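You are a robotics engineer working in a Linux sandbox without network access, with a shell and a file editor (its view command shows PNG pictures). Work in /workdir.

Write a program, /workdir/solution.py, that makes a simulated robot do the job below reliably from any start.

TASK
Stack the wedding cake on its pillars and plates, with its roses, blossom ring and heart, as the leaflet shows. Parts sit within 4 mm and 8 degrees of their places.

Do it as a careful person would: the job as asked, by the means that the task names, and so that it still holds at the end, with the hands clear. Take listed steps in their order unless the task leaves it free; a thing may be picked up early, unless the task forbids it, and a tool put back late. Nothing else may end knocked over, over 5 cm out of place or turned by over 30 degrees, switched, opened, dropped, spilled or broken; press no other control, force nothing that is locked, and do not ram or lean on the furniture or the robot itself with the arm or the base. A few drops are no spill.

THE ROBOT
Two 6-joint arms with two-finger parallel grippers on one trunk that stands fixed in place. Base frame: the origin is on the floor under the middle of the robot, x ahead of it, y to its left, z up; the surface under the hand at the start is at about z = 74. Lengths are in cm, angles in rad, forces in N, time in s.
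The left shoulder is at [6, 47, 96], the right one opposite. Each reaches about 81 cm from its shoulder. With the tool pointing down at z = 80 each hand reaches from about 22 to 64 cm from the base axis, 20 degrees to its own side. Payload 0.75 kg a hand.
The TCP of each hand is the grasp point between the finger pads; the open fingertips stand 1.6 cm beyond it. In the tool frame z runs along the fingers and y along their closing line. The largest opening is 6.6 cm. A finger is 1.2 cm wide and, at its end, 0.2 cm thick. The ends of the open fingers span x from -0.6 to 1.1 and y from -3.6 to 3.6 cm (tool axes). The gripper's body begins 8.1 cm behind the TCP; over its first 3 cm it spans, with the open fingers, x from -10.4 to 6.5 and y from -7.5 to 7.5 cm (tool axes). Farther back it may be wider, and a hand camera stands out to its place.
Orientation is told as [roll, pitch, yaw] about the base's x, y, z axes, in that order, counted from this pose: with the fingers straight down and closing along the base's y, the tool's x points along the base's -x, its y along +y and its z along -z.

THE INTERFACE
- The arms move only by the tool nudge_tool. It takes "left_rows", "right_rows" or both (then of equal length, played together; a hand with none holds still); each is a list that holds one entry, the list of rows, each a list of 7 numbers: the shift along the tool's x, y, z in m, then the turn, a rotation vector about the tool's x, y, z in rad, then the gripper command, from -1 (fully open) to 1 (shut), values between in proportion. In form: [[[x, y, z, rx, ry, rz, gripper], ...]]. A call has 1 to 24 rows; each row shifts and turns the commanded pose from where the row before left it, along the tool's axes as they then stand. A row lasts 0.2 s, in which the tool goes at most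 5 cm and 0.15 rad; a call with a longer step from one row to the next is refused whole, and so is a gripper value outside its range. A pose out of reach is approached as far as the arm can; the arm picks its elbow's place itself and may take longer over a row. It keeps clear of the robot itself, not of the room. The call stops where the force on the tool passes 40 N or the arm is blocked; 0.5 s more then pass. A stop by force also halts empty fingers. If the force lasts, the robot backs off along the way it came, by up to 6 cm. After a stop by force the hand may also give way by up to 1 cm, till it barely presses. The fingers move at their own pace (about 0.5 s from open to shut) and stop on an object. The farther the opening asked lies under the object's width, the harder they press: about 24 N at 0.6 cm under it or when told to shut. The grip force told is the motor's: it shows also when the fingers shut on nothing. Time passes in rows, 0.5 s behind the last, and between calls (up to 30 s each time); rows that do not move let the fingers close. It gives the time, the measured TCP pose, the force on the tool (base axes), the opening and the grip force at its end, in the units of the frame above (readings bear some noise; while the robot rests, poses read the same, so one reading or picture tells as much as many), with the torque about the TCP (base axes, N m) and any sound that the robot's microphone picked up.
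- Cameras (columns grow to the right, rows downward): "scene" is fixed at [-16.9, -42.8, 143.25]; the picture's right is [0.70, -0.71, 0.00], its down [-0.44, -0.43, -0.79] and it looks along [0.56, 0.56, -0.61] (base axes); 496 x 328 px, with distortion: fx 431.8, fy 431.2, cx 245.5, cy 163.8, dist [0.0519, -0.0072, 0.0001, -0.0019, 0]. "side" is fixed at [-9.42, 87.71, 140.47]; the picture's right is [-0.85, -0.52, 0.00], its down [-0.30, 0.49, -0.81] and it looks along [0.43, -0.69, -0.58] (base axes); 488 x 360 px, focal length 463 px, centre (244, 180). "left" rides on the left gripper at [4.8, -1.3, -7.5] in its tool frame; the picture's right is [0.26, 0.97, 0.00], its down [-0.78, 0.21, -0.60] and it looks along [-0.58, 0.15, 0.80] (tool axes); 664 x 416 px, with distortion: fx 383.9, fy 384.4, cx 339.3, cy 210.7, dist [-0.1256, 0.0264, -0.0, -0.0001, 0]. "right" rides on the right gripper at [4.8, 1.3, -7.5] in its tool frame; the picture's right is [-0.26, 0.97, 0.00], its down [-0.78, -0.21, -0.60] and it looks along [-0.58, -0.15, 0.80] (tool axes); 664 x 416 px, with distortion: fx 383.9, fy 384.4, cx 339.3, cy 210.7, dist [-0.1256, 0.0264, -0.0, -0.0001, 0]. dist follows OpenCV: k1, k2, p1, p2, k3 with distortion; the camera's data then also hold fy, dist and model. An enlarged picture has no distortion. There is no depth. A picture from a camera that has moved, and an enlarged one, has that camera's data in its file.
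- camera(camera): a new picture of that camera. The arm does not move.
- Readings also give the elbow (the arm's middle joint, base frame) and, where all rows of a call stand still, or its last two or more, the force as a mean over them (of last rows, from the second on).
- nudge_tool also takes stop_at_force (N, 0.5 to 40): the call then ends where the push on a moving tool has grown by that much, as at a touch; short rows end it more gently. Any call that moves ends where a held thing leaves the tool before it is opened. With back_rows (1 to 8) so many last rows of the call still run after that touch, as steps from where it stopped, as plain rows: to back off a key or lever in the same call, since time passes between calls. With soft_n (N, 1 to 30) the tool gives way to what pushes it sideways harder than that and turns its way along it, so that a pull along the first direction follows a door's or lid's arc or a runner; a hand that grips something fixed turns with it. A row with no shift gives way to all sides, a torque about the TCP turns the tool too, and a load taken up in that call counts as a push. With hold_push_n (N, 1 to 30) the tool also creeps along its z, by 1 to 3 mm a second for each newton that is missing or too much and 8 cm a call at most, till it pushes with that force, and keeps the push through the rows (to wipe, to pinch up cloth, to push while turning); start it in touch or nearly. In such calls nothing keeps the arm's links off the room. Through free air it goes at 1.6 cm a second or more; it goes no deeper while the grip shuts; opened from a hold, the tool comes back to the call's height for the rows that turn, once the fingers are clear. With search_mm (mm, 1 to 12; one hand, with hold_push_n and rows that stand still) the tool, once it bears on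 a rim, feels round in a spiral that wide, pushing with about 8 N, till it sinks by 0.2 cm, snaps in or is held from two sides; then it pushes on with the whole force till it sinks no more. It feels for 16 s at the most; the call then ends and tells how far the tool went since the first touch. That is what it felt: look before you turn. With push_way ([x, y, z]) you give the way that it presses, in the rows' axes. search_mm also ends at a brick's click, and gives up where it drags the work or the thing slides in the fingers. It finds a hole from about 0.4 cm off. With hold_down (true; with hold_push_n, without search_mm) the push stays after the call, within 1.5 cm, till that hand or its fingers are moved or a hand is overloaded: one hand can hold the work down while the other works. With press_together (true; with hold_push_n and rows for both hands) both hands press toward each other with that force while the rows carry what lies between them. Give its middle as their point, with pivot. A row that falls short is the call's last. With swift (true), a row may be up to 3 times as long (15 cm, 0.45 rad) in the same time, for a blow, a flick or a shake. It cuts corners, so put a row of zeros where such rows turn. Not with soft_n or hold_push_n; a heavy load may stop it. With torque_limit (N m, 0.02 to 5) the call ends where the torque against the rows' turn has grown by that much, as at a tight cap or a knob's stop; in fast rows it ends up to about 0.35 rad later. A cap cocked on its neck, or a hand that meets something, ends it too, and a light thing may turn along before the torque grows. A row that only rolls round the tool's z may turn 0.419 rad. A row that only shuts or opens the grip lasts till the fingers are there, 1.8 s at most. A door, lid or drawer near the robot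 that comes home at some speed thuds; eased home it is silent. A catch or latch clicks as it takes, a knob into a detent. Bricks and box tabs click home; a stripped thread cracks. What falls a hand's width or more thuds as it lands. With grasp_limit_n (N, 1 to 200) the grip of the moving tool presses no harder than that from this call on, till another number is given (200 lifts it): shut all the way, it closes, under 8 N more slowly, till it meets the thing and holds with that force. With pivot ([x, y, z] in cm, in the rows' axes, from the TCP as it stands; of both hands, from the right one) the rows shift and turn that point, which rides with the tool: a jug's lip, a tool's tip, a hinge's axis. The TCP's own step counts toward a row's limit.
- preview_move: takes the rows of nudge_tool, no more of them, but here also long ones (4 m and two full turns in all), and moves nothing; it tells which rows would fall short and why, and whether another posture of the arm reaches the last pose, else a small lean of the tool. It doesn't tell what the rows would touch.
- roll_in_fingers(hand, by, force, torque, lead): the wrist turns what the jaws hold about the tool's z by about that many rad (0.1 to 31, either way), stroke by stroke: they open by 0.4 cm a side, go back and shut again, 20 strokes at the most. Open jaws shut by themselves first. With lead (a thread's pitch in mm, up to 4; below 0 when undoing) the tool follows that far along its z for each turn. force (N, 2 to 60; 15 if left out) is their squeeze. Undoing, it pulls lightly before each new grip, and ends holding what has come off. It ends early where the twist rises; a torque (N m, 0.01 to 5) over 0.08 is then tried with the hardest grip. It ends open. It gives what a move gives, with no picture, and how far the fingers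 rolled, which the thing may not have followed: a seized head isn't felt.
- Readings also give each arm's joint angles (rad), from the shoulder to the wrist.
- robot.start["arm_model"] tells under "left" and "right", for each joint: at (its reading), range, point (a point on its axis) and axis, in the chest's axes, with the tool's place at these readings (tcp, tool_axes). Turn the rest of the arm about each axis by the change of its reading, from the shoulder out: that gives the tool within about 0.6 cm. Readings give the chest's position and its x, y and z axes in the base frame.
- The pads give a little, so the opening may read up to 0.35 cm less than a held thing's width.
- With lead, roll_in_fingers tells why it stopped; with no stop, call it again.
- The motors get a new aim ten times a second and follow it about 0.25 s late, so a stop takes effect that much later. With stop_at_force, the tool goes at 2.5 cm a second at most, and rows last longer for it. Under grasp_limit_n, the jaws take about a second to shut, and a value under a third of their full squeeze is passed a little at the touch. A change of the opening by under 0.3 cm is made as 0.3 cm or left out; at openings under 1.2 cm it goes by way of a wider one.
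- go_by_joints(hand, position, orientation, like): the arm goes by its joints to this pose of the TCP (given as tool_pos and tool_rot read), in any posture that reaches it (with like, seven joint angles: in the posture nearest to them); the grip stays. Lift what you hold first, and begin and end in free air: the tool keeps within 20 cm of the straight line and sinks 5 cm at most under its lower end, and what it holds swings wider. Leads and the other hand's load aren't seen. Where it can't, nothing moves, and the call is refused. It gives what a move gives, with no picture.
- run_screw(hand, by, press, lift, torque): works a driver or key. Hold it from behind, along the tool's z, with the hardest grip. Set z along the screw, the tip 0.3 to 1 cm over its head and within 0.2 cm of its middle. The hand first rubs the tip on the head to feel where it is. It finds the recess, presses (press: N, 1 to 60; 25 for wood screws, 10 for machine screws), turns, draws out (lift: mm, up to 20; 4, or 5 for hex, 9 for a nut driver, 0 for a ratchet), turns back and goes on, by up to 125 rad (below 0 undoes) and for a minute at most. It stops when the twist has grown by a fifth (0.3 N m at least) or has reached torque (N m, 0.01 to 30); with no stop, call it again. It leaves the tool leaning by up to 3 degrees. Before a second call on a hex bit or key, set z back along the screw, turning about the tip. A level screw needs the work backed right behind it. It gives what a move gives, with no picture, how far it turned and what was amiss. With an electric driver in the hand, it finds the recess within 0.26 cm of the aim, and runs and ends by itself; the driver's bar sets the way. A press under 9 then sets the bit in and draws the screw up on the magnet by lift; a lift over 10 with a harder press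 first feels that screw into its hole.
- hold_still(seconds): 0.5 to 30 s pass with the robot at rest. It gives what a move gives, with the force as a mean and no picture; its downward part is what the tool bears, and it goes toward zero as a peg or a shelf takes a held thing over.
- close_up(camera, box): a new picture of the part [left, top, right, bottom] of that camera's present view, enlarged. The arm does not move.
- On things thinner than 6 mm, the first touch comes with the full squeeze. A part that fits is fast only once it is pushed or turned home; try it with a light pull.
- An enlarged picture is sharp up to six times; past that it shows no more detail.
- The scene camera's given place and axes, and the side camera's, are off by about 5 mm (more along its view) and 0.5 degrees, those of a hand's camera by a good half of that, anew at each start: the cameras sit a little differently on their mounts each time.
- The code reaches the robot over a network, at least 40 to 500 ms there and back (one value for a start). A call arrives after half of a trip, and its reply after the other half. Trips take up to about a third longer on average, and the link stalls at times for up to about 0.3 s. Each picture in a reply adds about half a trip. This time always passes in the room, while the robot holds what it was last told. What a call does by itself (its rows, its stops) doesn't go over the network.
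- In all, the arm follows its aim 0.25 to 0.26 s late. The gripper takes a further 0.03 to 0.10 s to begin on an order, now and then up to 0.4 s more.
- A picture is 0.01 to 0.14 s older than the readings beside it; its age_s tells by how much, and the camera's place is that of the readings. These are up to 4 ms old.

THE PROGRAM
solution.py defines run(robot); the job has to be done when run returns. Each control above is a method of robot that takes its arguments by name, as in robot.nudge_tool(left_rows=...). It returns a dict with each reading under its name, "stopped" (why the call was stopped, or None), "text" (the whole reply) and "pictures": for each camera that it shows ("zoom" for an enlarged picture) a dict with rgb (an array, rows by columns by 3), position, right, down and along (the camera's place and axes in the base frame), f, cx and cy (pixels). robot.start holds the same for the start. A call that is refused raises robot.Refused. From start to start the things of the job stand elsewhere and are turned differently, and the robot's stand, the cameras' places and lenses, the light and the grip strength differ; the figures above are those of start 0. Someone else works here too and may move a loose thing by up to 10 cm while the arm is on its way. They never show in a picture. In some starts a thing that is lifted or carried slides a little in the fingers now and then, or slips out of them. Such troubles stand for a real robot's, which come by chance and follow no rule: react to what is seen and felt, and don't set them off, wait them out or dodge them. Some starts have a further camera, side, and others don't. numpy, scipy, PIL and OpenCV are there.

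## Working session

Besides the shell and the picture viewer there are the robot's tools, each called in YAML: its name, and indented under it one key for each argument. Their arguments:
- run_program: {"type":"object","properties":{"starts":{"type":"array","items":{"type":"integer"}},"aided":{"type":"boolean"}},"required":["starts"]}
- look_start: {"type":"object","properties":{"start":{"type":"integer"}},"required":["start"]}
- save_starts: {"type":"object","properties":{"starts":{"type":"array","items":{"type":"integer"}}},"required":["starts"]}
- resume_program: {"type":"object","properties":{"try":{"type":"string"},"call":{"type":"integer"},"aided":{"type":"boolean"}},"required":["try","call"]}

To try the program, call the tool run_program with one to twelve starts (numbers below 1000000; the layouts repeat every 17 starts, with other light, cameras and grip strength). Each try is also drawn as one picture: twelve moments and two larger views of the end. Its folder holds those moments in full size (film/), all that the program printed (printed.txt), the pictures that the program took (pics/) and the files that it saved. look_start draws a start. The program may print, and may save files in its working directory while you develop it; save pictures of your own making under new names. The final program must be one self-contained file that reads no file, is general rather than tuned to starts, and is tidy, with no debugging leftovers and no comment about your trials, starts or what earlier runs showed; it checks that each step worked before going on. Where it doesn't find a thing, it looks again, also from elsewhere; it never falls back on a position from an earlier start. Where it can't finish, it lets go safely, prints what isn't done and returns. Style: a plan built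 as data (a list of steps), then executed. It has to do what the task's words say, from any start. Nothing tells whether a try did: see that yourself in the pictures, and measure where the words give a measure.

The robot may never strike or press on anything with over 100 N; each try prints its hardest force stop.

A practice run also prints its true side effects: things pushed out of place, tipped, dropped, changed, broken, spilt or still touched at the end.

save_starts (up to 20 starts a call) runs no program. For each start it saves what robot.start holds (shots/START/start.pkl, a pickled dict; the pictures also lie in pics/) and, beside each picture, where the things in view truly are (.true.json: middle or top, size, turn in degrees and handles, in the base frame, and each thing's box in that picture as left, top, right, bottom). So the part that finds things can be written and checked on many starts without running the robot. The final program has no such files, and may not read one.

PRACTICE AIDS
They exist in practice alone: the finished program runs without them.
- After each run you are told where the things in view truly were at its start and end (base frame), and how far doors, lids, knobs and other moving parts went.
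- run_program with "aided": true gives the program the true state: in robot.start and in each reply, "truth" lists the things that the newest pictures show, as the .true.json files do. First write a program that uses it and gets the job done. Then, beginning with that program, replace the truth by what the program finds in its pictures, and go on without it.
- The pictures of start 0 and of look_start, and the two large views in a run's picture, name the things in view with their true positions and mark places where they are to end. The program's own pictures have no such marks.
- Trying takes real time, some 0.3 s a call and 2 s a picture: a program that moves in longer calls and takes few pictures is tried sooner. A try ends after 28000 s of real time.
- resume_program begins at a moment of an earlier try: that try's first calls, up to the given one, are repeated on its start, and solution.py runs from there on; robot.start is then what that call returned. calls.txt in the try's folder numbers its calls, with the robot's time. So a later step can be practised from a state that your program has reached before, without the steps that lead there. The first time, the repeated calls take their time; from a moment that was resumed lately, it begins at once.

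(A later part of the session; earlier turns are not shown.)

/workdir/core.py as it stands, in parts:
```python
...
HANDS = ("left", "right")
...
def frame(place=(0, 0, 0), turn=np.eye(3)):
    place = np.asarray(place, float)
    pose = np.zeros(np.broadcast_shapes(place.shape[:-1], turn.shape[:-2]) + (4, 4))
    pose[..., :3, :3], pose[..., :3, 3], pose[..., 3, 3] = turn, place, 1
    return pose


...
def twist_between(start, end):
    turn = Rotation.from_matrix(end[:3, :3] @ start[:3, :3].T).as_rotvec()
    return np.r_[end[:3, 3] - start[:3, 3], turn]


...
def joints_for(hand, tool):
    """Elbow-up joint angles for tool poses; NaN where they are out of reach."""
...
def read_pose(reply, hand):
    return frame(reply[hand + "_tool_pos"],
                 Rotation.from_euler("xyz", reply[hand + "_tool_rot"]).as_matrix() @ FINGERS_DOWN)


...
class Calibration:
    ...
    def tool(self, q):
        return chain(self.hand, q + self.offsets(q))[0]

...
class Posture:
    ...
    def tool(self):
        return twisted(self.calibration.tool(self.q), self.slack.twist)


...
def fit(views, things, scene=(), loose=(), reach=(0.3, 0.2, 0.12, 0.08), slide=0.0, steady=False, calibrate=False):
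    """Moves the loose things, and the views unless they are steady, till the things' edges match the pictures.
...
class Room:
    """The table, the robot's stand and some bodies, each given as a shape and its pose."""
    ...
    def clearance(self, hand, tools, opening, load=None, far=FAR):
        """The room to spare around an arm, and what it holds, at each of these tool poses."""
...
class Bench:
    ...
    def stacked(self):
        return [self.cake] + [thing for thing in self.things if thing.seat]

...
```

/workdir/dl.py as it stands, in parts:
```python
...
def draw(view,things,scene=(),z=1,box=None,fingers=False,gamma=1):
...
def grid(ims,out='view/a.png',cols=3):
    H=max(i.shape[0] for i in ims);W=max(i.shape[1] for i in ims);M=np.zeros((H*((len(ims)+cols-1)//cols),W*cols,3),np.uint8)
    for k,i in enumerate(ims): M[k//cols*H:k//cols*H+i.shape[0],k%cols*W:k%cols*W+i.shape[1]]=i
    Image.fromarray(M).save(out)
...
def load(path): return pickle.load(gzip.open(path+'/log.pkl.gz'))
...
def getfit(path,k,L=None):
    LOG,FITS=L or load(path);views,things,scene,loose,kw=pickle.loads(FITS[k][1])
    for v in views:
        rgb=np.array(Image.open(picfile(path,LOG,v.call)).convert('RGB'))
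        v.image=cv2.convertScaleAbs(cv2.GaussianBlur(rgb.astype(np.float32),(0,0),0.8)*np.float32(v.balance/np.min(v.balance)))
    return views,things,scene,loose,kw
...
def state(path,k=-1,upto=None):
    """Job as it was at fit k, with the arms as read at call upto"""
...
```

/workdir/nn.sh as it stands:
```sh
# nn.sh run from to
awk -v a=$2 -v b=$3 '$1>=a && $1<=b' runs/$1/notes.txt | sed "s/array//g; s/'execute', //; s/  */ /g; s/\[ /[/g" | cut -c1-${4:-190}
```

View /workdir/view/a.png

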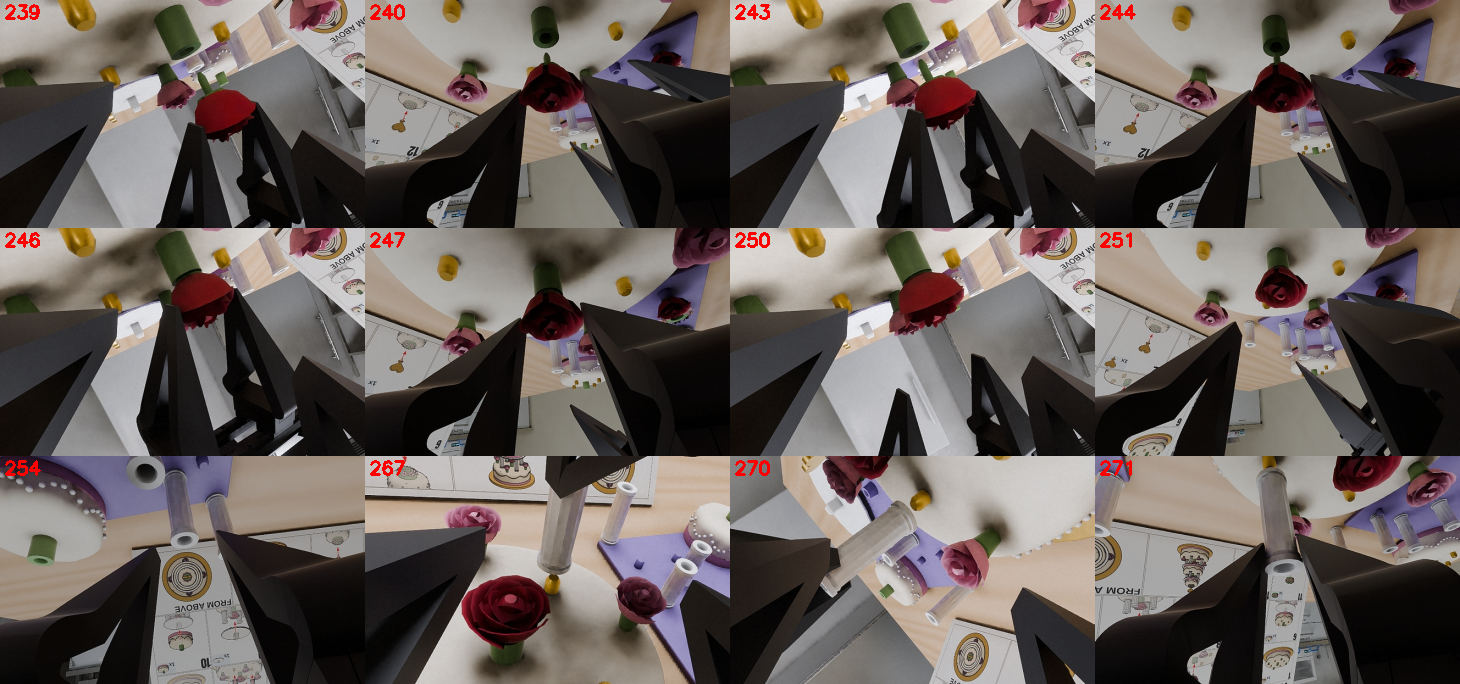

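```bash
cd /workdir && cat src/f_arm.py; cat src/e_room.py
```

```text
# ---------------------------------------------------------------- an arm

class Trouble(Exception):
    """A step did not go as planned."""


class Balked(Trouble):
    """The robot cut a move short, as it does to keep clear of itself."""


class Lost(Trouble):
    """A part is not where it was believed to be; it was last known at this place."""

    def __init__(self, part, place):
        super().__init__(f"a part ({part.kind}) is not where it should be")
        self.part, self.place = part, place


def white_balance(rgb):
    colours = cv2.blur(rgb, (5, 5)).reshape(-1, 3).astype(float)
    colours = colours[colours.max(1) < 245]
    white = colours[colours.min(1) >= np.percentile(colours.min(1), 92)].mean(0)
    return white.mean() / white


class Arm:
    """Moves an arm by its joint readings, making up for the play that friction leaves in the joints."""

    def __init__(self, robot, hand):
        self.robot, self.hand = robot, hand
        self.lens = robot.start["pictures"][hand]
        self.calibration = Calibration(hand, inverse(read_pose(robot.start, hand)) @ camera_pose(self.lens))
        self.other = self.balance = None
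        self.grip, self.held, self.shunned = -1.0, None, []
        self.read(robot.start)
        self.command, self.bias, self.slack = self.q, np.zeros(6), Slack()

    def read(self, reply):
        self.q = joints_for(self.hand, read_pose(reply, self.hand))
        self.opening = reply[self.hand + "_gripper_width"]

    def tool(self):
        return self.posture().tool()

    def joints(self, tool):
        """The joint readings for a tool pose near the present one."""
        return self.calibration.joints(twisted(tool, -self.slack.twist))

    def posture(self):
        return Posture(self.calibration, self.q, self.opening, self.slack)

    def field_of_view(self):
        """Which directions the camera sees past the fingers, on a grid of slopes from -1 to 1."""
        u, v = np.meshgrid(*[np.linspace(-1, 1, 41)] * 2)
        mount = self.calibration.mount()
        points = carry(mount, 20 * np.c_[u.ravel(), v.ravel(), np.ones(u.size)])
        free = (abs(u) < 0.88) & (abs(v) < 0.55)
        for finger in fingers_of(self.hand, self.opening):
            back = inverse(finger.pose)
            free &= ~finger.shape.hides(carry(back, mount[:3, 3]), carry(back, points), 0.3).reshape(u.shape)
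        return free

    def play(self, q):
        """How far each joint's command leads it while it turns backward, and while it turns forward."""
        load = abs(self.calibration.loads(q).sum(1))
        return np.radians([[-0.1, -0.15 - 0.16 * load[1], -0.25, 0, -0.15, 0], [0.1, 0.55, 0.3, 0, 0.1, 0]])

    def rows_between(self, one, two):
        move = inverse(one) @ two
        turn = Rotation.from_matrix(move[:3, :3]).as_rotvec()
        count = int(max(np.linalg.norm(move[:3, 3]) / 4.8, np.linalg.norm(turn) / 0.145)) + 1
        return [[*(Rotation.from_rotvec(-turn * k / count).apply(move[:3, 3]) / count / 100), *(turn / count), self.grip]
                for k in range(count)]

    def send(self, rows, **options):
        rows = np.array(rows, float).tolist()
        for start in range(0, len(rows), 24):
            reply = self.robot.nudge_tool(**{self.hand + "_rows": [rows[start:start + 24]]}, **options)
            self.read(reply)
            self.other.read(reply)
            short = next((text for name, text in reply.items() if "out of reach" in name), None)
            if reply["stopped"]:
                self.command = self.q
                self.read(self.robot.hold_still(seconds=1.0))
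            elif short:
                self.command = self.q + self.bias
            if self.held and self.opening < 0.25:
                self.command = self.q if start + 24 < len(rows) else self.command
                part, self.held = self.held, None
                raise Lost(part, carry(self.tool(), PAD))
            if reply["stopped"]:
                raise Trouble(f"the {self.hand} arm was stopped ({reply['stopped']})")
            if short:
                raise Balked(f"the {self.hand} arm fell short ({short})")

    def follow(self, path, learn=0.0):
        """Passes through these joint readings, a row each, and learns this share of what it misses at the end."""
        if not np.isfinite(path).all():
            raise Trouble(f"the {self.hand} arm does not reach")
        rows, previous, pose = [], self.q, chain(self.hand, self.command)[0]
        lag = self.command - self.bias - self.q
        for q in path:
            lag = lag + 0.85 * (abs(q - previous) > 0.0006) * (np.where(q < previous, *self.play(q)) - lag)
            previous, before, pose = q, pose, chain(self.hand, q + lag + self.bias)[0]
            rows += self.rows_between(before, pose)
        self.command = previous + lag + self.bias
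        self.send(rows + [[0] * 6 + [self.grip]] * 2)
        self.bias = (self.bias + learn * (previous - self.q).clip(-0.02, 0.02)).clip(-0.05, 0.05)

    def loosen(self, distance):
        """Allows for the calibration's error changing over a short move."""
        self.slack = Slack(0.05 + 0.02 * distance, 0.002 + 0.0005 * distance, self.slack.twist)

    def glide(self, tool, step=0.7, learn=0.0):
        """Goes a short way along a line."""
        start, twist = self.tool(), twist_between(self.tool(), tool)
        distance = np.linalg.norm(twist[:3]) + 5 * np.linalg.norm(twist[3:])
        self.loosen(distance)
        shares = np.linspace(0, 1, int(distance / step) + 2)[1:]
        self.follow([self.joints(twisted(start, share * twist)) for share in shares], learn)

    def settle(self, tool, point, way, tolerance=0.06):
        """Comes to a pose along the way, and again till friction leaves this point of the tool near enough."""
        if apart(self.tool(), tool) > 1.3:
            self.glide(shifted(tool, -0.8 * way), step=0.5)
        self.loosen(0.5)
        for attempt in range(6):
            path = [self.joints(shifted(tool, -back * way)) for back in (0.6, 0.85, 0.6, 0.35, 0.15, 0)]
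            self.follow(path, learn=1.5 / (2 + attempt))
            miss = carry(self.tool(), point) - carry(tool, point)
            if np.linalg.norm(miss - 0.7 * (miss @ way) * way) < tolerance + 0.015 * attempt:
                break

    def set_opening(self, opening, force=200):
        self.grip = float(np.clip(1 - 2 * opening / WIDE_OPEN, -1, 1))
        self.send([[0] * 6 + [self.grip]] * 2, grasp_limit_n=force)

    def frame_around(self, centre, radius):
        """The box of the camera's picture that holds this ball."""
        height, width = self.lens["rgb"].shape[:2]
        local = carry(inverse(self.tool() @ self.calibration.mount()), centre)
        flat = local[:2] / max(local[2], 1.0)
        bend = 1 + self.lens["dist"][0] * (flat @ flat) + self.lens["dist"][1] * (flat @ flat) ** 2
        share = np.clip(2 * radius * self.lens["f"] / max(local[2], 1.0) / height, 0.2, 1)
        half = share * np.array([width, height]) / 2
        middle = np.clip(flat * bend * self.lens["f"] + [self.lens["cx"], self.lens["cy"]], half, [width, height] - half)
        return np.round(np.r_[middle - half, middle + half]).astype(int).tolist()


# ---------------------------------------------------------------- clearance, routes and viewpoints

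def skin(solid, step):
    """Points all over a solid that is lofted between two four-cornered rings."""
    def shares(one, two):
        return np.linspace(0, 1, int(np.ceil(np.linalg.norm(two - one, axis=-1).max() / step)) + 1)

    low, high = solid.rings
    points = []
    for share in shares(low, high):
        a, b, c, d = low + share * (high - low)
        u, v = shares(a, b)[:, None, None], shares(a, d)[:, None]
        sheet = (1 - v) * (a + u * (b - a)) + v * (d + u * (c - d))
        points += [sheet.reshape(-1, 3)] if share in (0, 1) else [sheet[0], sheet[-1], sheet[1:-1, 0], sheet[1:-1, -1]]
    return np.vstack(points)


def gripper_skin():
    """Rows of: a point of the shut gripper, how it moves with the opening, and the room that it wants."""
    blade, knuckle, heel = SHAPES["finger+"].solids
    finger_points = np.vstack([skin(blade, 0.7), knuckle.rings[:, ::2].reshape(-1, 3), skin(heel, 1.7)])
    body = np.vstack([skin(solid, 2.3) for solid in SHAPES["hand"].solids])
    points = np.vstack([finger_points, finger_points * [1, -1, 1], body])
    travel = np.r_[np.full(len(finger_points), 0.5), np.full(len(finger_points), -0.5), np.zeros(len(body))]
    return np.c_[points, travel, 0.5 * ramp(points[:, 2], 0, -9)]


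GRIPPER_SKIN = gripper_skin()
FAR = 2.5
MARGINS = (1.7, 1.0, 0.5), (4.5, 3.5, 2.5), (7.0, 5.5)  # for a route, and for wider ones where the robot balks at it
REST = np.array([-0.15, -0.2, 1.75, 0.0, 1.35, 0.0])
ALOFT = np.array([-0.1, 1.15, 0.0, 1.45])
DETOURS = np.array([  # up, toward the shoulder, back along the fingers
    (3, 0, 0), (7, 0, 0), (6, 5, 0), (13, 0, 0), (12, 8, 0), (20, 4, 0), (20, 14, 0), (3, 12, 0), (28, 10, 0),
    (1, 0, 5), (4, 0, 10)])


def arm_points(hand, tools):
    """The elbow and the wrist for these tool poses."""
    q = np.nan_to_num(joints_for(hand, tools))
    elbow = SHOULDER[hand] + about(2, -SIDE[hand] * q[..., 0]) @ about(1, q[..., 1]) @ UPPER_ARM
    return elbow, tools[..., :3, 3] - WRIST_TO_TCP * tools[..., :3, 2]


def gripper_bodies(tool, opening):
    return [(SHAPES["hand"], tool), *((finger.shape, tool @ finger.pose) for finger in fingers_of(None, opening))]


def arm_bodies(hand, tool, opening):
    elbow, wrist = arm_points(hand, tool)
    return [*gripper_bodies(tool, opening), (SHAPES["link"], pointing(elbow, wrist - elbow)),
            (SHAPES["link"], pointing(SHOULDER[hand], elbow - SHOULDER[hand]))]


class Room:
    """The table, the robot's stand and some bodies, each given as a shape and its pose."""

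    def __init__(self, bodies):
        self.bodies = []
        for shape, pose in [(SHAPES["stand"], frame()), *bodies]:
            corners = carry(pose, shape.corners)
            self.bodies.append((shape, inverse(pose), corners.min(0), corners.max(0)))

    def gaps(self, points, far=FAR):
        x, y, z = columns = np.ascontiguousarray(points.reshape(-1, 3).T, np.float32)
        gaps = np.minimum(z - TABLE, far)
        least, most = columns.min(1) - far, columns.max(1) + far
        for shape, back, low, high in self.bodies:
            if (low < most).all() and (high > least).all():
                low, high = np.float32(low - far), np.float32(high + far)
                near = np.flatnonzero((z < high[2]) & (z > low[2]) & (x > low[0]) & (x < high[0])
                                      & (y > low[1]) & (y < high[1]))
                if len(near):
                    gaps[near] = np.minimum(gaps[near], shape.distance(carry(back, columns[:, near].T), far))
        return gaps.reshape(points.shape[:-1])

    def clearance(self, hand, tools, opening, load=None, far=FAR):
        """The room to spare around an arm, and what it holds, at each of these tool poses."""
        points = GRIPPER_SKIN[:, :3] + np.outer(GRIPPER_SKIN[:, 3], [0, opening, 0])
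        spare = (self.gaps(carry(tools, points), far + 0.5) - GRIPPER_SKIN[:, 4]).min(-1)
        elbow, wrist = arm_points(hand, tools)
        forearm = wrist[..., None, :] + np.linspace(0, 1, 7)[:, None] * (elbow - wrist)[..., None, :]
        spare = np.minimum(spare, self.gaps(forearm, far + 4).min(-1) - 4)
        if load is not None:
            spare = np.minimum(spare, self.gaps(carry(tools @ load.pose, load.shape.skin), far).min(-1))
        return spare

    def in_sight(self, eyes, points):
        """Whether each point can be seen from each eye."""
        towards = eyes[:, None] - points
        reach = np.minimum(0.35 * np.arange(1, 17) ** 1.45, np.linalg.norm(towards, axis=-1, keepdims=True) - 3)
        return self.gaps(points[:, None] + unit(towards)[..., None, :] * reach[..., None], 0.1).min(-1) > 0


def awkwardness(q, care=1.0):
    """Zero for an easy posture, growing toward the joints' limits and the arm's singular postures.

    In a stretched arm the joints' friction reads as a force that can stop a move.
    """
    spare = np.minimum(q - JOINT_LOW, JOINT_HIGH - q).min(-1)
    spare = np.minimum.reduce([spare - 0.08 * care, q[..., 2] - 0.5 * care, q[..., 4] - 0.22 * care])
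    return np.where(spare > 0, ramp(spare, 0.35, 0) ** 2 + 1.5 * ramp(q[..., 2], 0.9, 0.55) ** 2, np.inf)


def first_fit(costs, test, batch=24, most=720):
    """The index with the least cost after adding test(indices), which is slow and never below zero."""
    order = np.argsort(costs)[:min(most, np.isfinite(costs).sum())]
    best, least = None, np.inf
    for start in range(0, len(order), batch):
        some = order[start:start + batch]
        if costs[some[0]] >= least:
            break
        total = costs[some] + test(some)
        if total.min() < least:
            best, least = some[total.argmin()], total.min()
    return best


def gazes(arm, target, distances, elevations, rolls=(0.0, 0.7, -0.7, np.pi), aims=(0.3, 0.6), headings=24):
    """Tool poses from which the hand's camera looks at the target."""
    heading, distance, elevation, roll, aim = (grid.ravel() for grid in np.meshgrid(
        np.arange(headings) * 2 * np.pi / headings, distances, np.radians(elevations), rolls, aims))
    sight = tool_turn(heading, np.pi / 2 - elevation, roll)
    turn = sight @ about(1, aim)
    tools = frame(target - sight[:, :, 2] * distance[:, None] - turn @ arm.calibration.mount()[:3, 3], turn)
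    return tools[np.isfinite(awkwardness(arm.calibration.joints(tools)))]


def sight_lines(arm, tools, points):
    """For each tool pose and point, the direction toward it over the distance; zero where the camera misses it."""
    cameras = tools @ arm.calibration.mount()
    local = carry(inverse(cameras), points)
    u, v = (local[..., k] / local[..., 2].clip(1e-3) for k in (0, 1))
    column, row = (np.round((flat + 1) * 20).astype(int).clip(0, 40) for flat in (u, v))
    towards = points - cameras[:, None, :3, 3]
    return towards / (towards ** 2).sum(-1, keepdims=True) * arm.field_of_view()[row, column][..., None]


def insight(lines):
    """What sight lines tell about where their points are, as information matrices."""
    return (lines ** 2).sum(-1)[..., None, None] * np.eye(3) - lines[..., :, None] * lines[..., None, :]


def best_gaze(arm, room, screens, tools, points, known):
    """The tool pose with a clear way in the room that, past the screens, tells most about the points; and that."""
    def gain(lines):
        squares = (np.swapaxes(lines, 0, 1) @ axes) ** 2
        grown = sizes[:, None] + squares.sum(-1, keepdims=True)
        return np.log((grown / sizes[:, None]).prod(-1) * (1 - (squares / grown).sum(-1))).mean(0)

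    def test(some):
        open_lines = lines[some] * screens.in_sight(carry(tools[some], eye[None])[:, 0], points)[..., None]
        spare = room.clearance(arm.hand, tools[some], arm.opening)
        return np.where(spare > 1.8, gains[some] - gain(open_lines), np.inf)

    eye, q = arm.calibration.mount()[:3, 3], arm.calibration.joints(tools)
    (sizes, axes), lines = np.linalg.eigh(known), sight_lines(arm, tools, points)
    gains = gain(lines)
    costs = 0.01 * (abs(q - arm.q) * [3, 3, 2, 1, 1, 1]).max(1) + 0.1 * awkwardness(q) - gains
    for _ in range(8):
        best = first_fit(costs, test)
        if best is None:
            break
        if find_route(arm, room, REST, q[best], margins=[1.7]) is not None:
            shown = screens.in_sight(carry(tools[best], eye)[None], points)[0]
            return tools[best], insight(lines[best] * shown[:, None])
        costs[np.linalg.norm(tools - tools[best], axis=(1, 2)) < 6] = np.inf
    return None, 0.0


def leg(arm, start, end, straight):
    """Closely spaced joint readings from one posture to another, by the joints or along a line."""
    one, two = arm.calibration.tool(start), arm.calibration.tool(end)
    twist = twist_between(one, two)
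    count = int(max(np.linalg.norm(twist[:3]) / 1.5, abs(end - start).max() / 0.06)) + 1
    shares = np.arange(1, count + 1)[:, None] / count
    if not straight:
        return start + shares * (end - start)
    path = np.array([arm.calibration.joints(twisted(one, share * twist)) for share in shares[:-1]] + [end])
    smooth = abs(np.diff(np.vstack([start, path]), axis=0)).max() < 0.25
    return path if smooth and np.isfinite(awkwardness(path[:-1])).all() else None


def paced(path, speed):
    """Every so many readings of a path, starting and ending gently."""
    count = int(np.ceil(len(path) / speed)) + 2
    steps = np.minimum(np.arange(1, count + 1), np.arange(count, 0, -1)).clip(None, 2.5)
    marks = np.cumsum(steps) / steps.sum() * len(path) - 1
    return np.array([np.interp(marks, np.arange(len(path)), angles) for angles in path.T]).T


def find_route(arm, room, start, goal, margins=MARGINS[0]):
    """A clear way between two postures, as a list of joint readings, or None. What is held stays level if it can."""
    def raised(tool):
        ways = np.array([UP, unit((SHOULDER[arm.hand] - tool[:3, 3]) * [1, 1, 0]), -tool[:3, 2]])
        vias = [arm.calibration.joints(shifted(tool, shift)) for shift in DETOURS @ ways]
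        return [[]] + [[via] for via in vias if np.isfinite(awkwardness(via))]

    def passage(one, two, straight):
        """A leg and the least room along it; near the ends, less is wanted."""
        key = (one.tobytes(), two.tobytes(), straight)
        if key not in tried:
            path, least = leg(arm, one, two, straight), -np.inf
            if path is not None:
                tools = np.array([arm.calibration.tool(q) for q in path])
                away = np.linalg.norm(tools[:, None, :3, 3] - ends[:, :3, 3], axis=-1)
                spare = room.clearance(arm.hand, tools, arm.opening, arm.held, far)
                least = spare[spare < (at_ends - 0.15 + 0.25 * (away - 1).clip(0)).min(1)].min(initial=np.inf)
            tried[key] = path, least
        return tried[key]

    ends, far = np.array([arm.calibration.tool(start), arm.calibration.tool(goal)]), max(FAR, margins[0] + 0.1)
    at_ends, tried = room.clearance(arm.hand, ends, arm.opening, arm.held, far), {}
    overhead = [np.r_[q[0], ALOFT, q[5]] for q in (start, goal)]
    ways = [[start, *first, *between, *last, goal] for first in raised(ends[0]) for last in raised(ends[1])
            for between in ([], [REST], overhead)]
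    ways.sort(key=lambda way: (abs(np.diff(way, axis=0)) * [3, 3, 2, 1, 1, 1]).max(1).sum() + 0.05 * len(way))
    for margin, straight, way in itertools.product(margins, (True, False) if arm.held else (False,), ways):
        if all(passage(one, two, straight)[1] >= margin for one, two in zip(way, way[1:])):
            return np.vstack([passage(one, two, straight)[0] for one, two in zip(way, way[1:])])
    return None
```

```bash
cd /workdir && cat core.py | head -20; cat > t91.py <<'E'
# clearance along commanded rows: python t91.py run fit from to
from dl import *
path=sys.argv[1];J=state(path,int(sys.argv[2]),int(sys.argv[3]));LOG=load(path)[0]
prev={h:read_pose(next(r for n,_,r in LOG[:int(sys.argv[3])][::-1] if h+'_tool_pos' in r),h) for h in HANDS}
for i in range(int(sys.argv[3]),int(sys.argv[4])):
    n,k,r=LOG[i]
    if n!='nudge_tool': continue
    for h,a in J.arms.items():
        if h+'_rows' in k:
            rows=np.array(k[h+'_rows'][0]);end=read_pose(r,h);P=[prev[h]]
            for row in rows: P.append(P[-1]@frame(100*row[:3],Rotation.from_rotvec(row[3:6]).as_matrix()))
            T=np.array([a.calibration.tool(joints_for(h,p)) for p in P])
            o=r[h+'_gripper_width']
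            print(i,h,'end miss',twist_between(P[-1],end)[:3],'open',o)
            for nm,bodies in (('cake',[J.cake]),('seated',J.stacked()[1:])):
                print('    ',nm,np.round(Room([(t.shape,t.pose) for t in bodies]).clearance(h,T,o,far=6),1))
    prev={h:read_pose(r,h) for h in HANDS}
E
python t91.py runs/032_start1065 41 252 274
```

```text
"""Stacks the wedding cake as its leaflet shows.

Everything is found in the hand cameras' pictures by fitting solid models to their edges. A survey
calibrates both arms on the bottom tier and finds the parts. Each part is then grasped, held over
its place, measured there by both cameras, lowered in, released and checked. Lengths are in cm.
"""
import itertools
from contextlib import suppress
from dataclasses import dataclass, replace

import cv2
import numpy as np
from scipy import ndimage
from scipy.optimize import least_squares, linear_sum_assignment
from scipy.spatial.transform import Rotation

HANDS = ("left", "right")
OTHER = {"left": "right", "right": "left"}
UP = np.array([0.0, 0.0, 1.0])
TABLE = 74.0
252 right end miss [-0.03 -0.11  0.03] open 3.4
     cake [4.4 4.4 4.4]
     seated [2.8 2.8 2.8]
253 right end miss [-0.02  0.28 -0.16] open 3.4
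     cake [4.4 6.  6.  6.  5.5 5.1 4.5 3.9 4.5 5.1 5.7 6.  6.  6.  6.  6. ]
     seated [2.8 4.2 5.3 4.6 4.7 3.7 3.4 3.6 4.  4.7 5.3 6.  6.  6.  6.  6. ]
255 right end miss [0.17 0.04 2.  ] open 3.4
     cake [6.  5.7 5.1 5.  5.  5. ]
     seated [6.  5.5 4.9 4.9 4.9 4.9]
256 right end miss [ 0.   -0.08  0.01] open 3.4
     cake [6. 6. 6. 6. 6. 6. 6. 6. 6.]
     seated [6.  6.  6.  6.  6.  6.  5.9 5.9 5.9]
257 right end miss [-0.07 -0.12 -0.01] open 3.4
     cake [6. 6. 6. 6. 6. 6. 6. 6. 6.]
     seated [5.9 6.  6.  6.  6.  6.  5.9 5.9 5.9]
258 right end miss [0.06 0.15 0.05] open 3.4
     cake [6. 6. 6. 6. 6. 6. 6. 6. 6.]
     seated [5.9 6.  6.  6.  6.  6.  5.9 5.9 5.9]
259 right end miss [-0.1   0.04 -0.01] open 3.4
     cake [6.  5.8 5.5 5.3 5.4 5.5 5.3 5.3 5.3]
     seated [5.9 5.6 5.4 5.2 5.3 5.1 4.9 4.9 4.9]
260 right end miss [0.27 0.17 0.11] open 1.81
     cake [5.2 5.2 5.2]
     seated [4.9 4.9 4.9]
261 right end miss [-0.56 -0.45 -2.7 ] open 1.81
     cake [5.3 6.  6.  6.  6.  6.  6.  6.  6.  6. ]
     seated [5. 6. 6. 6. 6. 6. 6. 6. 6. 6.]
262 right end miss [0.64 0.17 3.11] open 1.81
     cake [6.  6.  6.  6.  6.  6.  4.7 4.3 4.2 4.1 4.9 5.1 4.7 3.2 3.  3.  3. ]
     seated [6.  6.  6.  6.  6.  5.9 4.1 3.7 3.5 3.9 4.4 4.6 3.8 2.4 2.1 2.1 2.1]
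263 left end miss [-0.3  -0.14 -1.22] open 6.55
     cake [1.9 3.7 4.1 4.6 5.4 6.  6.  6.  6.  6.  6.  6.  6.  6.  6.  6.  6.  6.  6.  6.  6.  6.  6.  6.  6. ]
     seated [2.4 3.  3.6 4.  4.4 4.9 5.6 6.  6.  6.  6.  6.  6.  6.  6.  6.  6.  6.  6.  6.  6.  6.  6.  6.  6. ]
264 left end miss [-0.1  -0.02  1.22] open 6.55
     cake [6. 6. 6. 6. 6. 6. 6. 6. 6. 6. 6. 6. 6. 6. 6. 6. 6. 6. 6. 6. 6. 6. 6. 6. 6.]
     seated [6. 6. 6. 6. 6. 6. 6. 6. 6. 6. 6. 6. 6. 6. 6. 6. 6. 6. 6. 6. 6. 6. 6. 6. 6.]
265 left end miss [-0.21  0.36 -0.21] open 6.55
     cake [6. 6. 6. 6. 6. 6. 6. 6. 6. 6. 6. 6. 6. 6. 6. 6. 6. 6. 6. 6. 6. 6. 6. 6. 6.]
     seated [6. 6. 6. 6. 6. 6. 6. 6. 6. 6. 6. 6. 6. 6. 6. 6. 6. 6. 6. 6. 6. 6. 6. 6. 6.]
266 left end miss [-0.57  0.17 -0.67] open 6.55
     cake [6.  6.  6.  6.  6.  6.  6.  6.  6.  6.  6.  5.1 4.  4.  4. ]
     seated [6.  6.  6.  6.  6.  6.  5.4 6.  6.  6.  5.5 3.7 3.1 3.1 3.1]
268 left end miss [ 0.01 -0.15 -0.02] open 6.55
     cake [4.3 5.9 6.  5.5 6.  6.  6.  6.  6.  5.6 5.2 4.7 4.5 4.3 4.1 4.  4.1 4.2 4.  3.5 3.8 3.5 4.  4.1 4.9]
     seated [2.5 4.6 6.  5.5 6.  6.  5.9 5.6 5.4 4.8 4.5 4.1 4.2 4.1 4.  3.8 3.9 4.  3.1 2.9 2.7 2.7 2.9 3.4 3.8]
269 left end miss [0.45 0.1  0.45] open 6.55
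     cake [4.9 5.9 6.  6.  6.  6.  6.  6.  6.  6.  6.  6.  6.  6.  6.  5.7 4.3 3.2 3.2 3.2]
     seated [3.7 4.4 5.2 6.  6.  6.  6.  5.5 6.  6.  6.  6.  6.  6.  6.  5.6 3.3 2.4 2.4 2.4]
272 right end miss [-0.1  -0.19 -2.72] open 1.81
     cake [4.5 6.  6.  6.  6.  6.  6.  6. ]
     seated [3.8 6.  6.  6.  6.  6.  6.  6. ]
273 left end miss [ 0.24 -0.03 -1.02] open 6.55
     cake [3.6 5.3 6.  6.  6.  6.  6.  6.  6.  6.  6.  6.  6.  6.  6.  6.  6.  6.  6.  6. ]
     seated [2.6 5.3 6.  6.  6.  6.  6.  6.  6.  6.  6.  6.  6.  6.  6.  6.  6.  6.  6.  6. ]
```

```bash
cd /workdir && cat > t92.py <<'E'
from dl import *
path='runs/032_start1065';L=load(path);ims=[]
for k in (31,33,39,41):
    views,things,scene,loose,kw=getfit(path,k,L);fit(views,things,scene,loose,**kw)
    print(k,[(v.call,np.round(v.postures[v.hand].slack.twist[:3]*10,1)) for v in views])
    if k in(39,41): ims+=[draw(v,things,scene,z=0.73,gamma=0.8) for v in views]
views,things,scene,loose,kw=getfit(path,43,L);fit(views,things,scene,loose,**kw)
ims+=[draw(views[0],things,scene,z=0.73,gamma=0.8)]
grid(ims,cols=3)
E
python t92.py
```

```text
31 [(219, array([-0.2,  1.4, -0.1])), (220, array([ 0.1, -0.4, -1.2]))]
33 [(234, array([ 0.4, -1.4, -0.5])), (239, array([ 0.7, -0.6, -1.7])), (240, array([ 0.9,  0.7, -0.2]))]
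39 [(250, array([ 0.5, -0.3, -0.4])), (251, array([ 1.5,  0.4, -0.1]))]
41 [(267, array([ 1.4, -0.5,  1.1])), (270, array([ 0.7, -0.1, -1.6])), (271, array([ 1.4,  0.4, -0.5]))]
```

View /workdir/view/a.png

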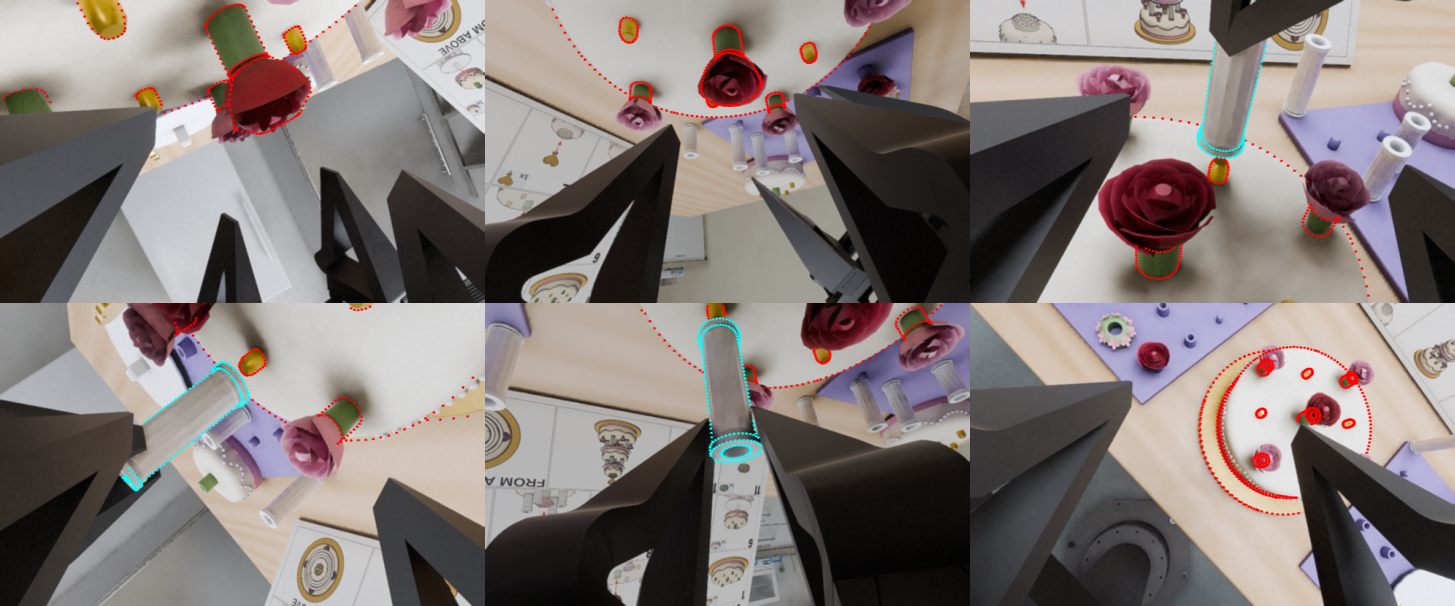

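```bash
cd /workdir && sh nn.sh 032_start1065 310 640 170 | grep -v 'settle\|shut' | sed 's/moved.*slack/slack/' | cut -c1-130 | awk '!(/fit#/ && p==$1){print} {if(/fit#/)p=$1}' | awk '$1>=414 || /fit#/'
```

```text
310 fit#46 3 bot 0.58/60 lon 0.73/38 slack [0.75 1.25 -0.91 0.36 0.25 0.11]
315 fit#47 3 bot 0.57/60 lon 0.73/38 slack [0.82 1.38 -0.82 0.36 0.25 0.14]
318 fit#48 2 bot 0.57/36 lon 0.74/32 slack [0.78 1.43 -0.8 0.35 0.23 0.21]
322 fit#49 2 bot 0.54/36 lon 0.76/38 slack [0.85 0.78 -0.21 0.37 0.25 0.2 ]
326 fit#50 1 lon 0.76/18 slack [-0. 0.01 -0.07 0.02 0.01 0. ]
339 fit#51 3 bot 0.42/46 lon 0.74/41 slack [-0.32 -0.22 -0.51 -0.11 0.13 0.11]
346 fit#53 3 bot 0.47/42 lon 0.74/41 slack [-0.56 -0.01 -1.02 -0.14 0.04 0.09]
349 fit#54 2 bot 0.52/22 lon 0.72/27 slack [-0.48 0.59 -0.62 -0.14 0.08 0.2 ]
353 fit#55 2 bot 0.44/35 lon 0.69/30 slack [-0.28 0.64 0.08 -0.27 -0.02 0.25]
355 fit#56 1 lon 0.75/19 slack [-0.01 0.02 -0.03 0.03 0. 0. ]
367 fit#57 3 bot 0.54/45 lon 0.76/43 slack [-0.02 0.09 -0.53 -0.18 -0.02 0.12]
373 fit#59 3 bot 0.54/45 lon 0.75/44 slack [-0.31 0.37 -1.03 -0.11 -0.2 -0.07]
376 fit#60 2 bot 0.46/24 lon 0.74/35 slack [0.02 0.03 -0.56 -0.05 -0.19 -0.07]
379 fit#61 2 bot 0.48/23 lon 0.71/35 slack [0.03 0.44 -0.01 -0.05 -0.2 0.05]
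383 fit#62 2 bot 0.41/28 lon 0.71/36 slack [-0.42 0.24 -0.06 -0.1 -0.26 -0.08]
387 fit#63 1 lon 0.80/20 slack [0.01 0.01 -0.16 0.02 0.03 0. ]
401 fit#64 3 bot 0.47/67 lon 0.80/35 slack [0.04 1.99 -0.2 0.23 0.08 -0.2 ]
407 fit#66 3 bot 0.45/69 lon 0.79/35 slack [0.35 1.79 -0.47 0.22 0.08 -0.17]
410 fit#67 2 bot 0.47/44 lon 0.76/27 slack [0.42 1.58 -0.52 0.18 0.12 -0.08]
414 fit#68 2 bot 0.42/51 lon 0.75/31 slack [0.09 1.4 -0.29 0.26 -0.06 -0.14]
414 CHECK True 0.75 [0.1 -0.45 -0.16 0.11 -0.01 0. ]
414 PICK large right [42.55 -27.01 74.84] lean 0 tilt 42 spot 0 gap 1.6
417 fit#69 1 lar 0.74/19 slack [-0.09 -0.11 0.55 0. 0.02 0.01]
418 glide [-0.15 -1.42 -0.05 -0.23 -0.1 -0.09]
421 glide [1.54 0.17 -0.02 0.18 -0.16 0.22]
423 glide [-0.07 0.51 1.09 0.24 -0.15 -0.08]
432 fit#70 3 bot 0.39/44 lar 0.60/58 slack [0.34 0.25 0.53 0.68 0.54 0.04]
432 regain 0.61 slid [4.89 -0.16 4.79] [0.03 0.09 0.15]
440 fit#72 3 bot 0.41/46 lar 0.61/60 slack [0.3 0.46 0.65 0.48 0.37 0.02]
440 observe 0.61 [1.13 0.1 14.62 0.13 -0.16 -0.11]
443 fit#73 3 bot 0.41/45 lar 0.61/61 slack [0.45 0.31 1.06 0.41 0.4 0.01]
443 observe 0.61 [-0.04 -0.11 13.75 -0. -0.01 0.05]
444 glide [-0.25 -0.42 -4.02 -0.08 0.2 0.09]
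446 fit#74 2 bot 0.42/22 lar 0.73/31 slack [0.74 0.59 0.92 0.36 0.37 0.02]
446 observe 0.73 [0.09 0.4 4.35 -0.1 -0.26 0.15]
447 glide [0.92 -0.29 -3.97 0.03 -0.29 0.01]
449 fit#75 2 bot 0.42/22 lar 0.74/30 slack [0.86 0.48 0.99 0.34 0.35 0.02]
449 observe 0.74 [-0.88 0.52 2.53 -0.08 0.03 0.2 ]
451 glide [-0.77 -2.5 -3.48 -0.14 0.14 0.06]
453 fit#76 2 bot 0.42/23 lar 0.70/39 slack [1.23 0.05 1.41 0.32 0.37 0.05]
453 CHECK True 0.70 [0.01 -0.05 2.24 0.14 0.22 0.25]
454 PICK middle left [58.89 42.31 74.83] lean 0 tilt 15 spot 0 gap 1.6
458 fit#77 1 mid 0.78/22 slack [-0. 0.04 0.48 0.04 -0.02 -0. ]
459 glide [1.56 2.47 2.41 0.38 -0.61 -0.03]
462 glide [0.51 0.51 0.63 0.33 -0.19 -0.16]
464 glide [2.07 0.23 6.6 0.14 -0.77 -0.16]
474 fit#78 3 bot 0.39/26 lar 0.73/39 mid 0.67/37 slack [-1.2 -0.5 -0.05 -0.08 0.06 0.19]
474 regain 0.67 slid [-0.12 -0.12 0.27] [0.06 -0.1 0.19]
481 fit#80 3 bot 0.37/25 lar 0.74/37 mid 0.57/37 slack [-0.9 -1.08 -0.36 -0.04 0.04 0.18]
481 observe 0.57 [0.21 -0.42 29.22 0.15 -0.12 1.54]
482 glide [-0.38 0.47 -3.79 0.16 0.13 0.05]
484 fit#81 2 bot 0.44/11 lar 0.68/11 mid 0.51/27 slack [-1.15 -0.71 -0.56 -0.02 0.08 0.18]
484 observe 0.51 [-0.3 -0.96 19.46 0.04 -0.33 1.87]
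485 glide [-1.03 1.58 -10.78 0.97 0.81 0.03]
487 fit#82 2 bot 0.21/12 lar 0.34/8 mid 0.49/29 slack [-0.88 -0.63 1.6 0.01 0.16 0.22]
487 observe 0.49 [1.47 -1.93 14.68 0.29 -0.23 2.09]
488 glide [0.16 0.76 -10.33 0.83 0.65 0.44]
490 fit#83 2 bot 0.09/12 lar 0.26/5 mid 0.47/30 slack [-1.54 0.06 1.15 0.06 0.2 0.21]
490 observe 0.47 [0.66 -0.92 8.27 0.59 -0.58 0.81]
492 glide [-1.14 -1.43 -0.41 0.06 0.13 -0.4 ]
494 fit#84 2 bot 0.32/9 lar 0.70/5 mid 0.25/42 slack [-0.53 0.75 3.05 0.06 0.19 0.25]
494 CHECK True 0.57 [-0.2 1.78 1.28 0.06 -0.37 3.61]
494 PICK red left [38.36 22.78 74.82] lean 0 tilt 30 spot 0 gap 1.6
497 fit#85 1 red 0.23/4 slack [-0.17 -0.01 -0.65 0.01 -0. -0. ]
498 glide [0.22 -0.36 -2.51 0.13 0.29 -0.18]
501 glide [-0.29 0.24 -0.31 0.03 0.06 -0.01]
503 glide [0.51 -0.38 1.32 -0.13 -0.12 -0.11]
511 fit#86 3 mid 0.77/56 red 0.63/23 slack [-0.6 -0.05 2.96 -0.08 -0.17 -0.07]
511 regain 0.63 slid [-1.89 -0.12 1.51] [0.56 0.39 1.78]
518 fit#88 3 mid 0.76/56 red 0.58/22 slack [-1.11 0.29 3.02 -0.1 -0.18 -0.08]
518 observe 0.58 [0.29 -0.62 15.15 -0.07 0.25 0. ]
519 glide [1.42 0.38 1.7 0.03 -0.24 0.24]
521 fit#89 2 mid 0.71/30 red 0.39/3 slack [-0.66 0.6 3.4 -0.15 -0.19 -0.09]
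521 regain 0.35 slid [0.38 -0.21 0.13] [0.3 -0.81 -0.14]
521 observe 0.39 [-0.99 -0.28 -0.96 -0.37 0.41 -0. ]
523 glide [-0.65 0.08 -3.57 0.14 0.31 0.18]
525 fit#92 2 mid 0.66/27 red 0.32/5 slack [-0.61 0.15 2.97 -0.17 -0.25 -0.13]
525 CHECK True 0.33 [-1.14 -0.41 -1.11 -2.12 0.26 -0. ]
526 PICK short right [50.14 -11.13 74.81] lean 0 tilt 30 spot 0 gap 1.6
530 fit#93 1 sho 0.79/18 slack [-0.03 -0. -0.6 0.01 0.01 0. ]
531 glide [1.26 -0.96 -0.83 -0.29 -0.14 -0.12]
533 glide [1.36 -0.47 0.84 -0.29 -0.28 0.14]
535 glide [0.13 -0.54 1.92 -0.08 -0.05 -0.11]
544 fit#94 3 mid 0.69/38 sho 0.79/32 slack [0.02 2.23 3.35 0.17 -0.11 -0.06]
544 regain 0.79 slid [-0.42 -0.03 0.29] [1.27 0.01 0.5 ]
549 fit#96 3 mid 0.69/36 sho 0.80/32 slack [0.13 2.4 3.24 0.19 -0.08 -0.05]
549 observe 0.80 [0.58 -0.37 14.63 -0.02 -0.15 -0. ]
550 glide [0.33 -0.05 -3.41 -0.08 -0.05 -0.16]
552 fit#97 2 mid 0.67/15 sho 0.74/25 slack [0.01 2.56 3.01 0.19 -0.05 -0.02]
552 observe 0.74 [-0.04 -0.19 3.85 0.22 -0.19 -0. ]
553 glide [-0.09 -0.61 -3.34 -0.09 -0.05 -0.01]
555 fit#98 2 mid 0.65/13 sho 0.72/25 slack [0.04 2.26 3.05 0.16 -0.05 -0.02]
555 observe 0.72 [0.27 0.2 1.88 0.33 -0.2 -0. ]
557 glide [-1.89 1.19 -2.04 -0.38 0.39 -0.08]
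559 fit#99 2 mid 0.71/18 sho 0.71/32 slack [-0.47 1.98 3.45 0.31 -0.14 -0.17]
559 CHECK True 0.71 [-0.14 0.01 -0. 0.06 -0.14 -0. ]
559 PICK short right [52.17 -14.78 74.81] lean 0 tilt 42 spot 1 gap 1.6
561 fit#100 1 sho 0.79/18 slack [-0.01 -0.03 -0.87 -0.01 0.03 -0. ]
562 glide [-0.51 0.67 -0.2 -0.01 -0.06 0.26]
564 glide [0.5 0.55 0.43 -0.07 -0.32 0.2 ]
566 glide [-0.49 0.13 1.97 0.03 0.05 0.05]
575 fit#101 3 mid 0.66/26 sho 0.76/30 slack [1.18 1.93 2.88 0.28 0.53 -0.28]
575 regain 0.75 slid [0.61 -0.01 0. ] [-0.49 -0.01 -0.13]
579 fit#103 3 mid 0.70/29 sho 0.77/30 slack [0.94 1.79 2.13 0.29 0.44 -0.27]
579 observe 0.77 [-0.3 -0.1 15.06 0.03 0.24 -0. ]
580 glide [0.22 0.02 -3.2 -0.17 0.23 0.02]
582 fit#104 2 mid 0.72/14 sho 0.77/25 slack [0.99 2.1 2.14 0.28 0.31 -0.34]
582 observe 0.77 [-0.24 0.62 3.5 0.16 -0.05 0. ]
583 glide [-0.04 -0.06 -1.61 -0.04 0.2 0.13]
585 fit#105 2 mid 0.74/13 sho 0.74/27 slack [0.98 2.46 2.33 0.28 0.3 -0.39]
585 observe 0.74 [0.1 1. 0.2 -0.01 -0.11 -0. ]
587 glide [-0.19 0.18 -3.8 -0.41 0.29 -0.12]
589 fit#106 2 mid 0.65/13 sho 0.72/30 slack [0.67 1.94 2.18 0.28 0.23 -0.47]
589 CHECK True 0.72 [0.2 1.19 0.13 0.32 0.29 0. ]
590 PICK short left [50.27 30.59 74.83] lean 1 tilt 30 spot 3 gap 1.6
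593 fit#107 1 sho 0.76/19 slack [0.01 -0. 0.18 0.04 0.04 -0. ]
594 glide [2.43 0.62 2.13 -0.01 -0.69 -0.13]
598 glide [-0.22 0.08 -1.93 0.14 0.05 0.04]
600 glide [0.37 0.33 -0.1 -0. -0.16 -0.18]
607 fit#108 3 mid 0.70/33 sho 0.77/31 slack [-1.12 -0.56 2.47 0.08 -0.13 -0.05]
607 regain 0.76 slid [-0.35 -0.1 0.28] [-0.86 -0.1 -0.77]
612 fit#110 3 mid 0.72/31 sho 0.76/31 slack [-0.74 -0.56 2.24 0.14 -0.14 -0.05]
612 observe 0.76 [-0.15 0.29 13.22 0.14 -0.02 -0. ]
613 glide [0.67 0.14 -1.69 0.27 0.29 -0.05]
615 fit#111 2 mid 0.72/18 sho 0.76/28 slack [-0.66 -0.62 2.26 0.26 -0.23 -0.08]
615 observe 0.76 [-0.34 -0.37 2.02 -0.13 -0.56 0. ]
617 glide [1.16 1.3 0.82 0. -0.13 -0. ]
619 fit#112 2 mid 0.66/19 sho 0.76/34 slack [-0.62 -1.26 3.11 0.23 -0.53 -0.18]
619 CHECK True 0.77 [-0.24 -0.37 0.14 0.36 -0.75 -0. ]
619 PICK short left [61.07 19.66 74. ] lean 1 tilt 30 spot 2 gap 1.6
621 fit#113 1 sho 0.73/19 slack [-0.04 0.12 0.76 0.08 0.01 -0. ]
622 glide [0.54 -1.03 0.46 -0.15 -0.2 -0.34]
625 glide [-0.24 -0.19 -0.39 -0.02 0.16 -0.07]
627 glide [-0.64 -0.63 1.52 -0.27 -0.08 -0.25]
635 fit#114 3 mid 0.71/26 sho 0.77/31 slack [-0.24 -1.29 2.58 0.07 -0.18 -0.18]
635 regain 0.76 slid [0.25 -0.02 -2.08] [0.21 1.01 -0.33]
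```

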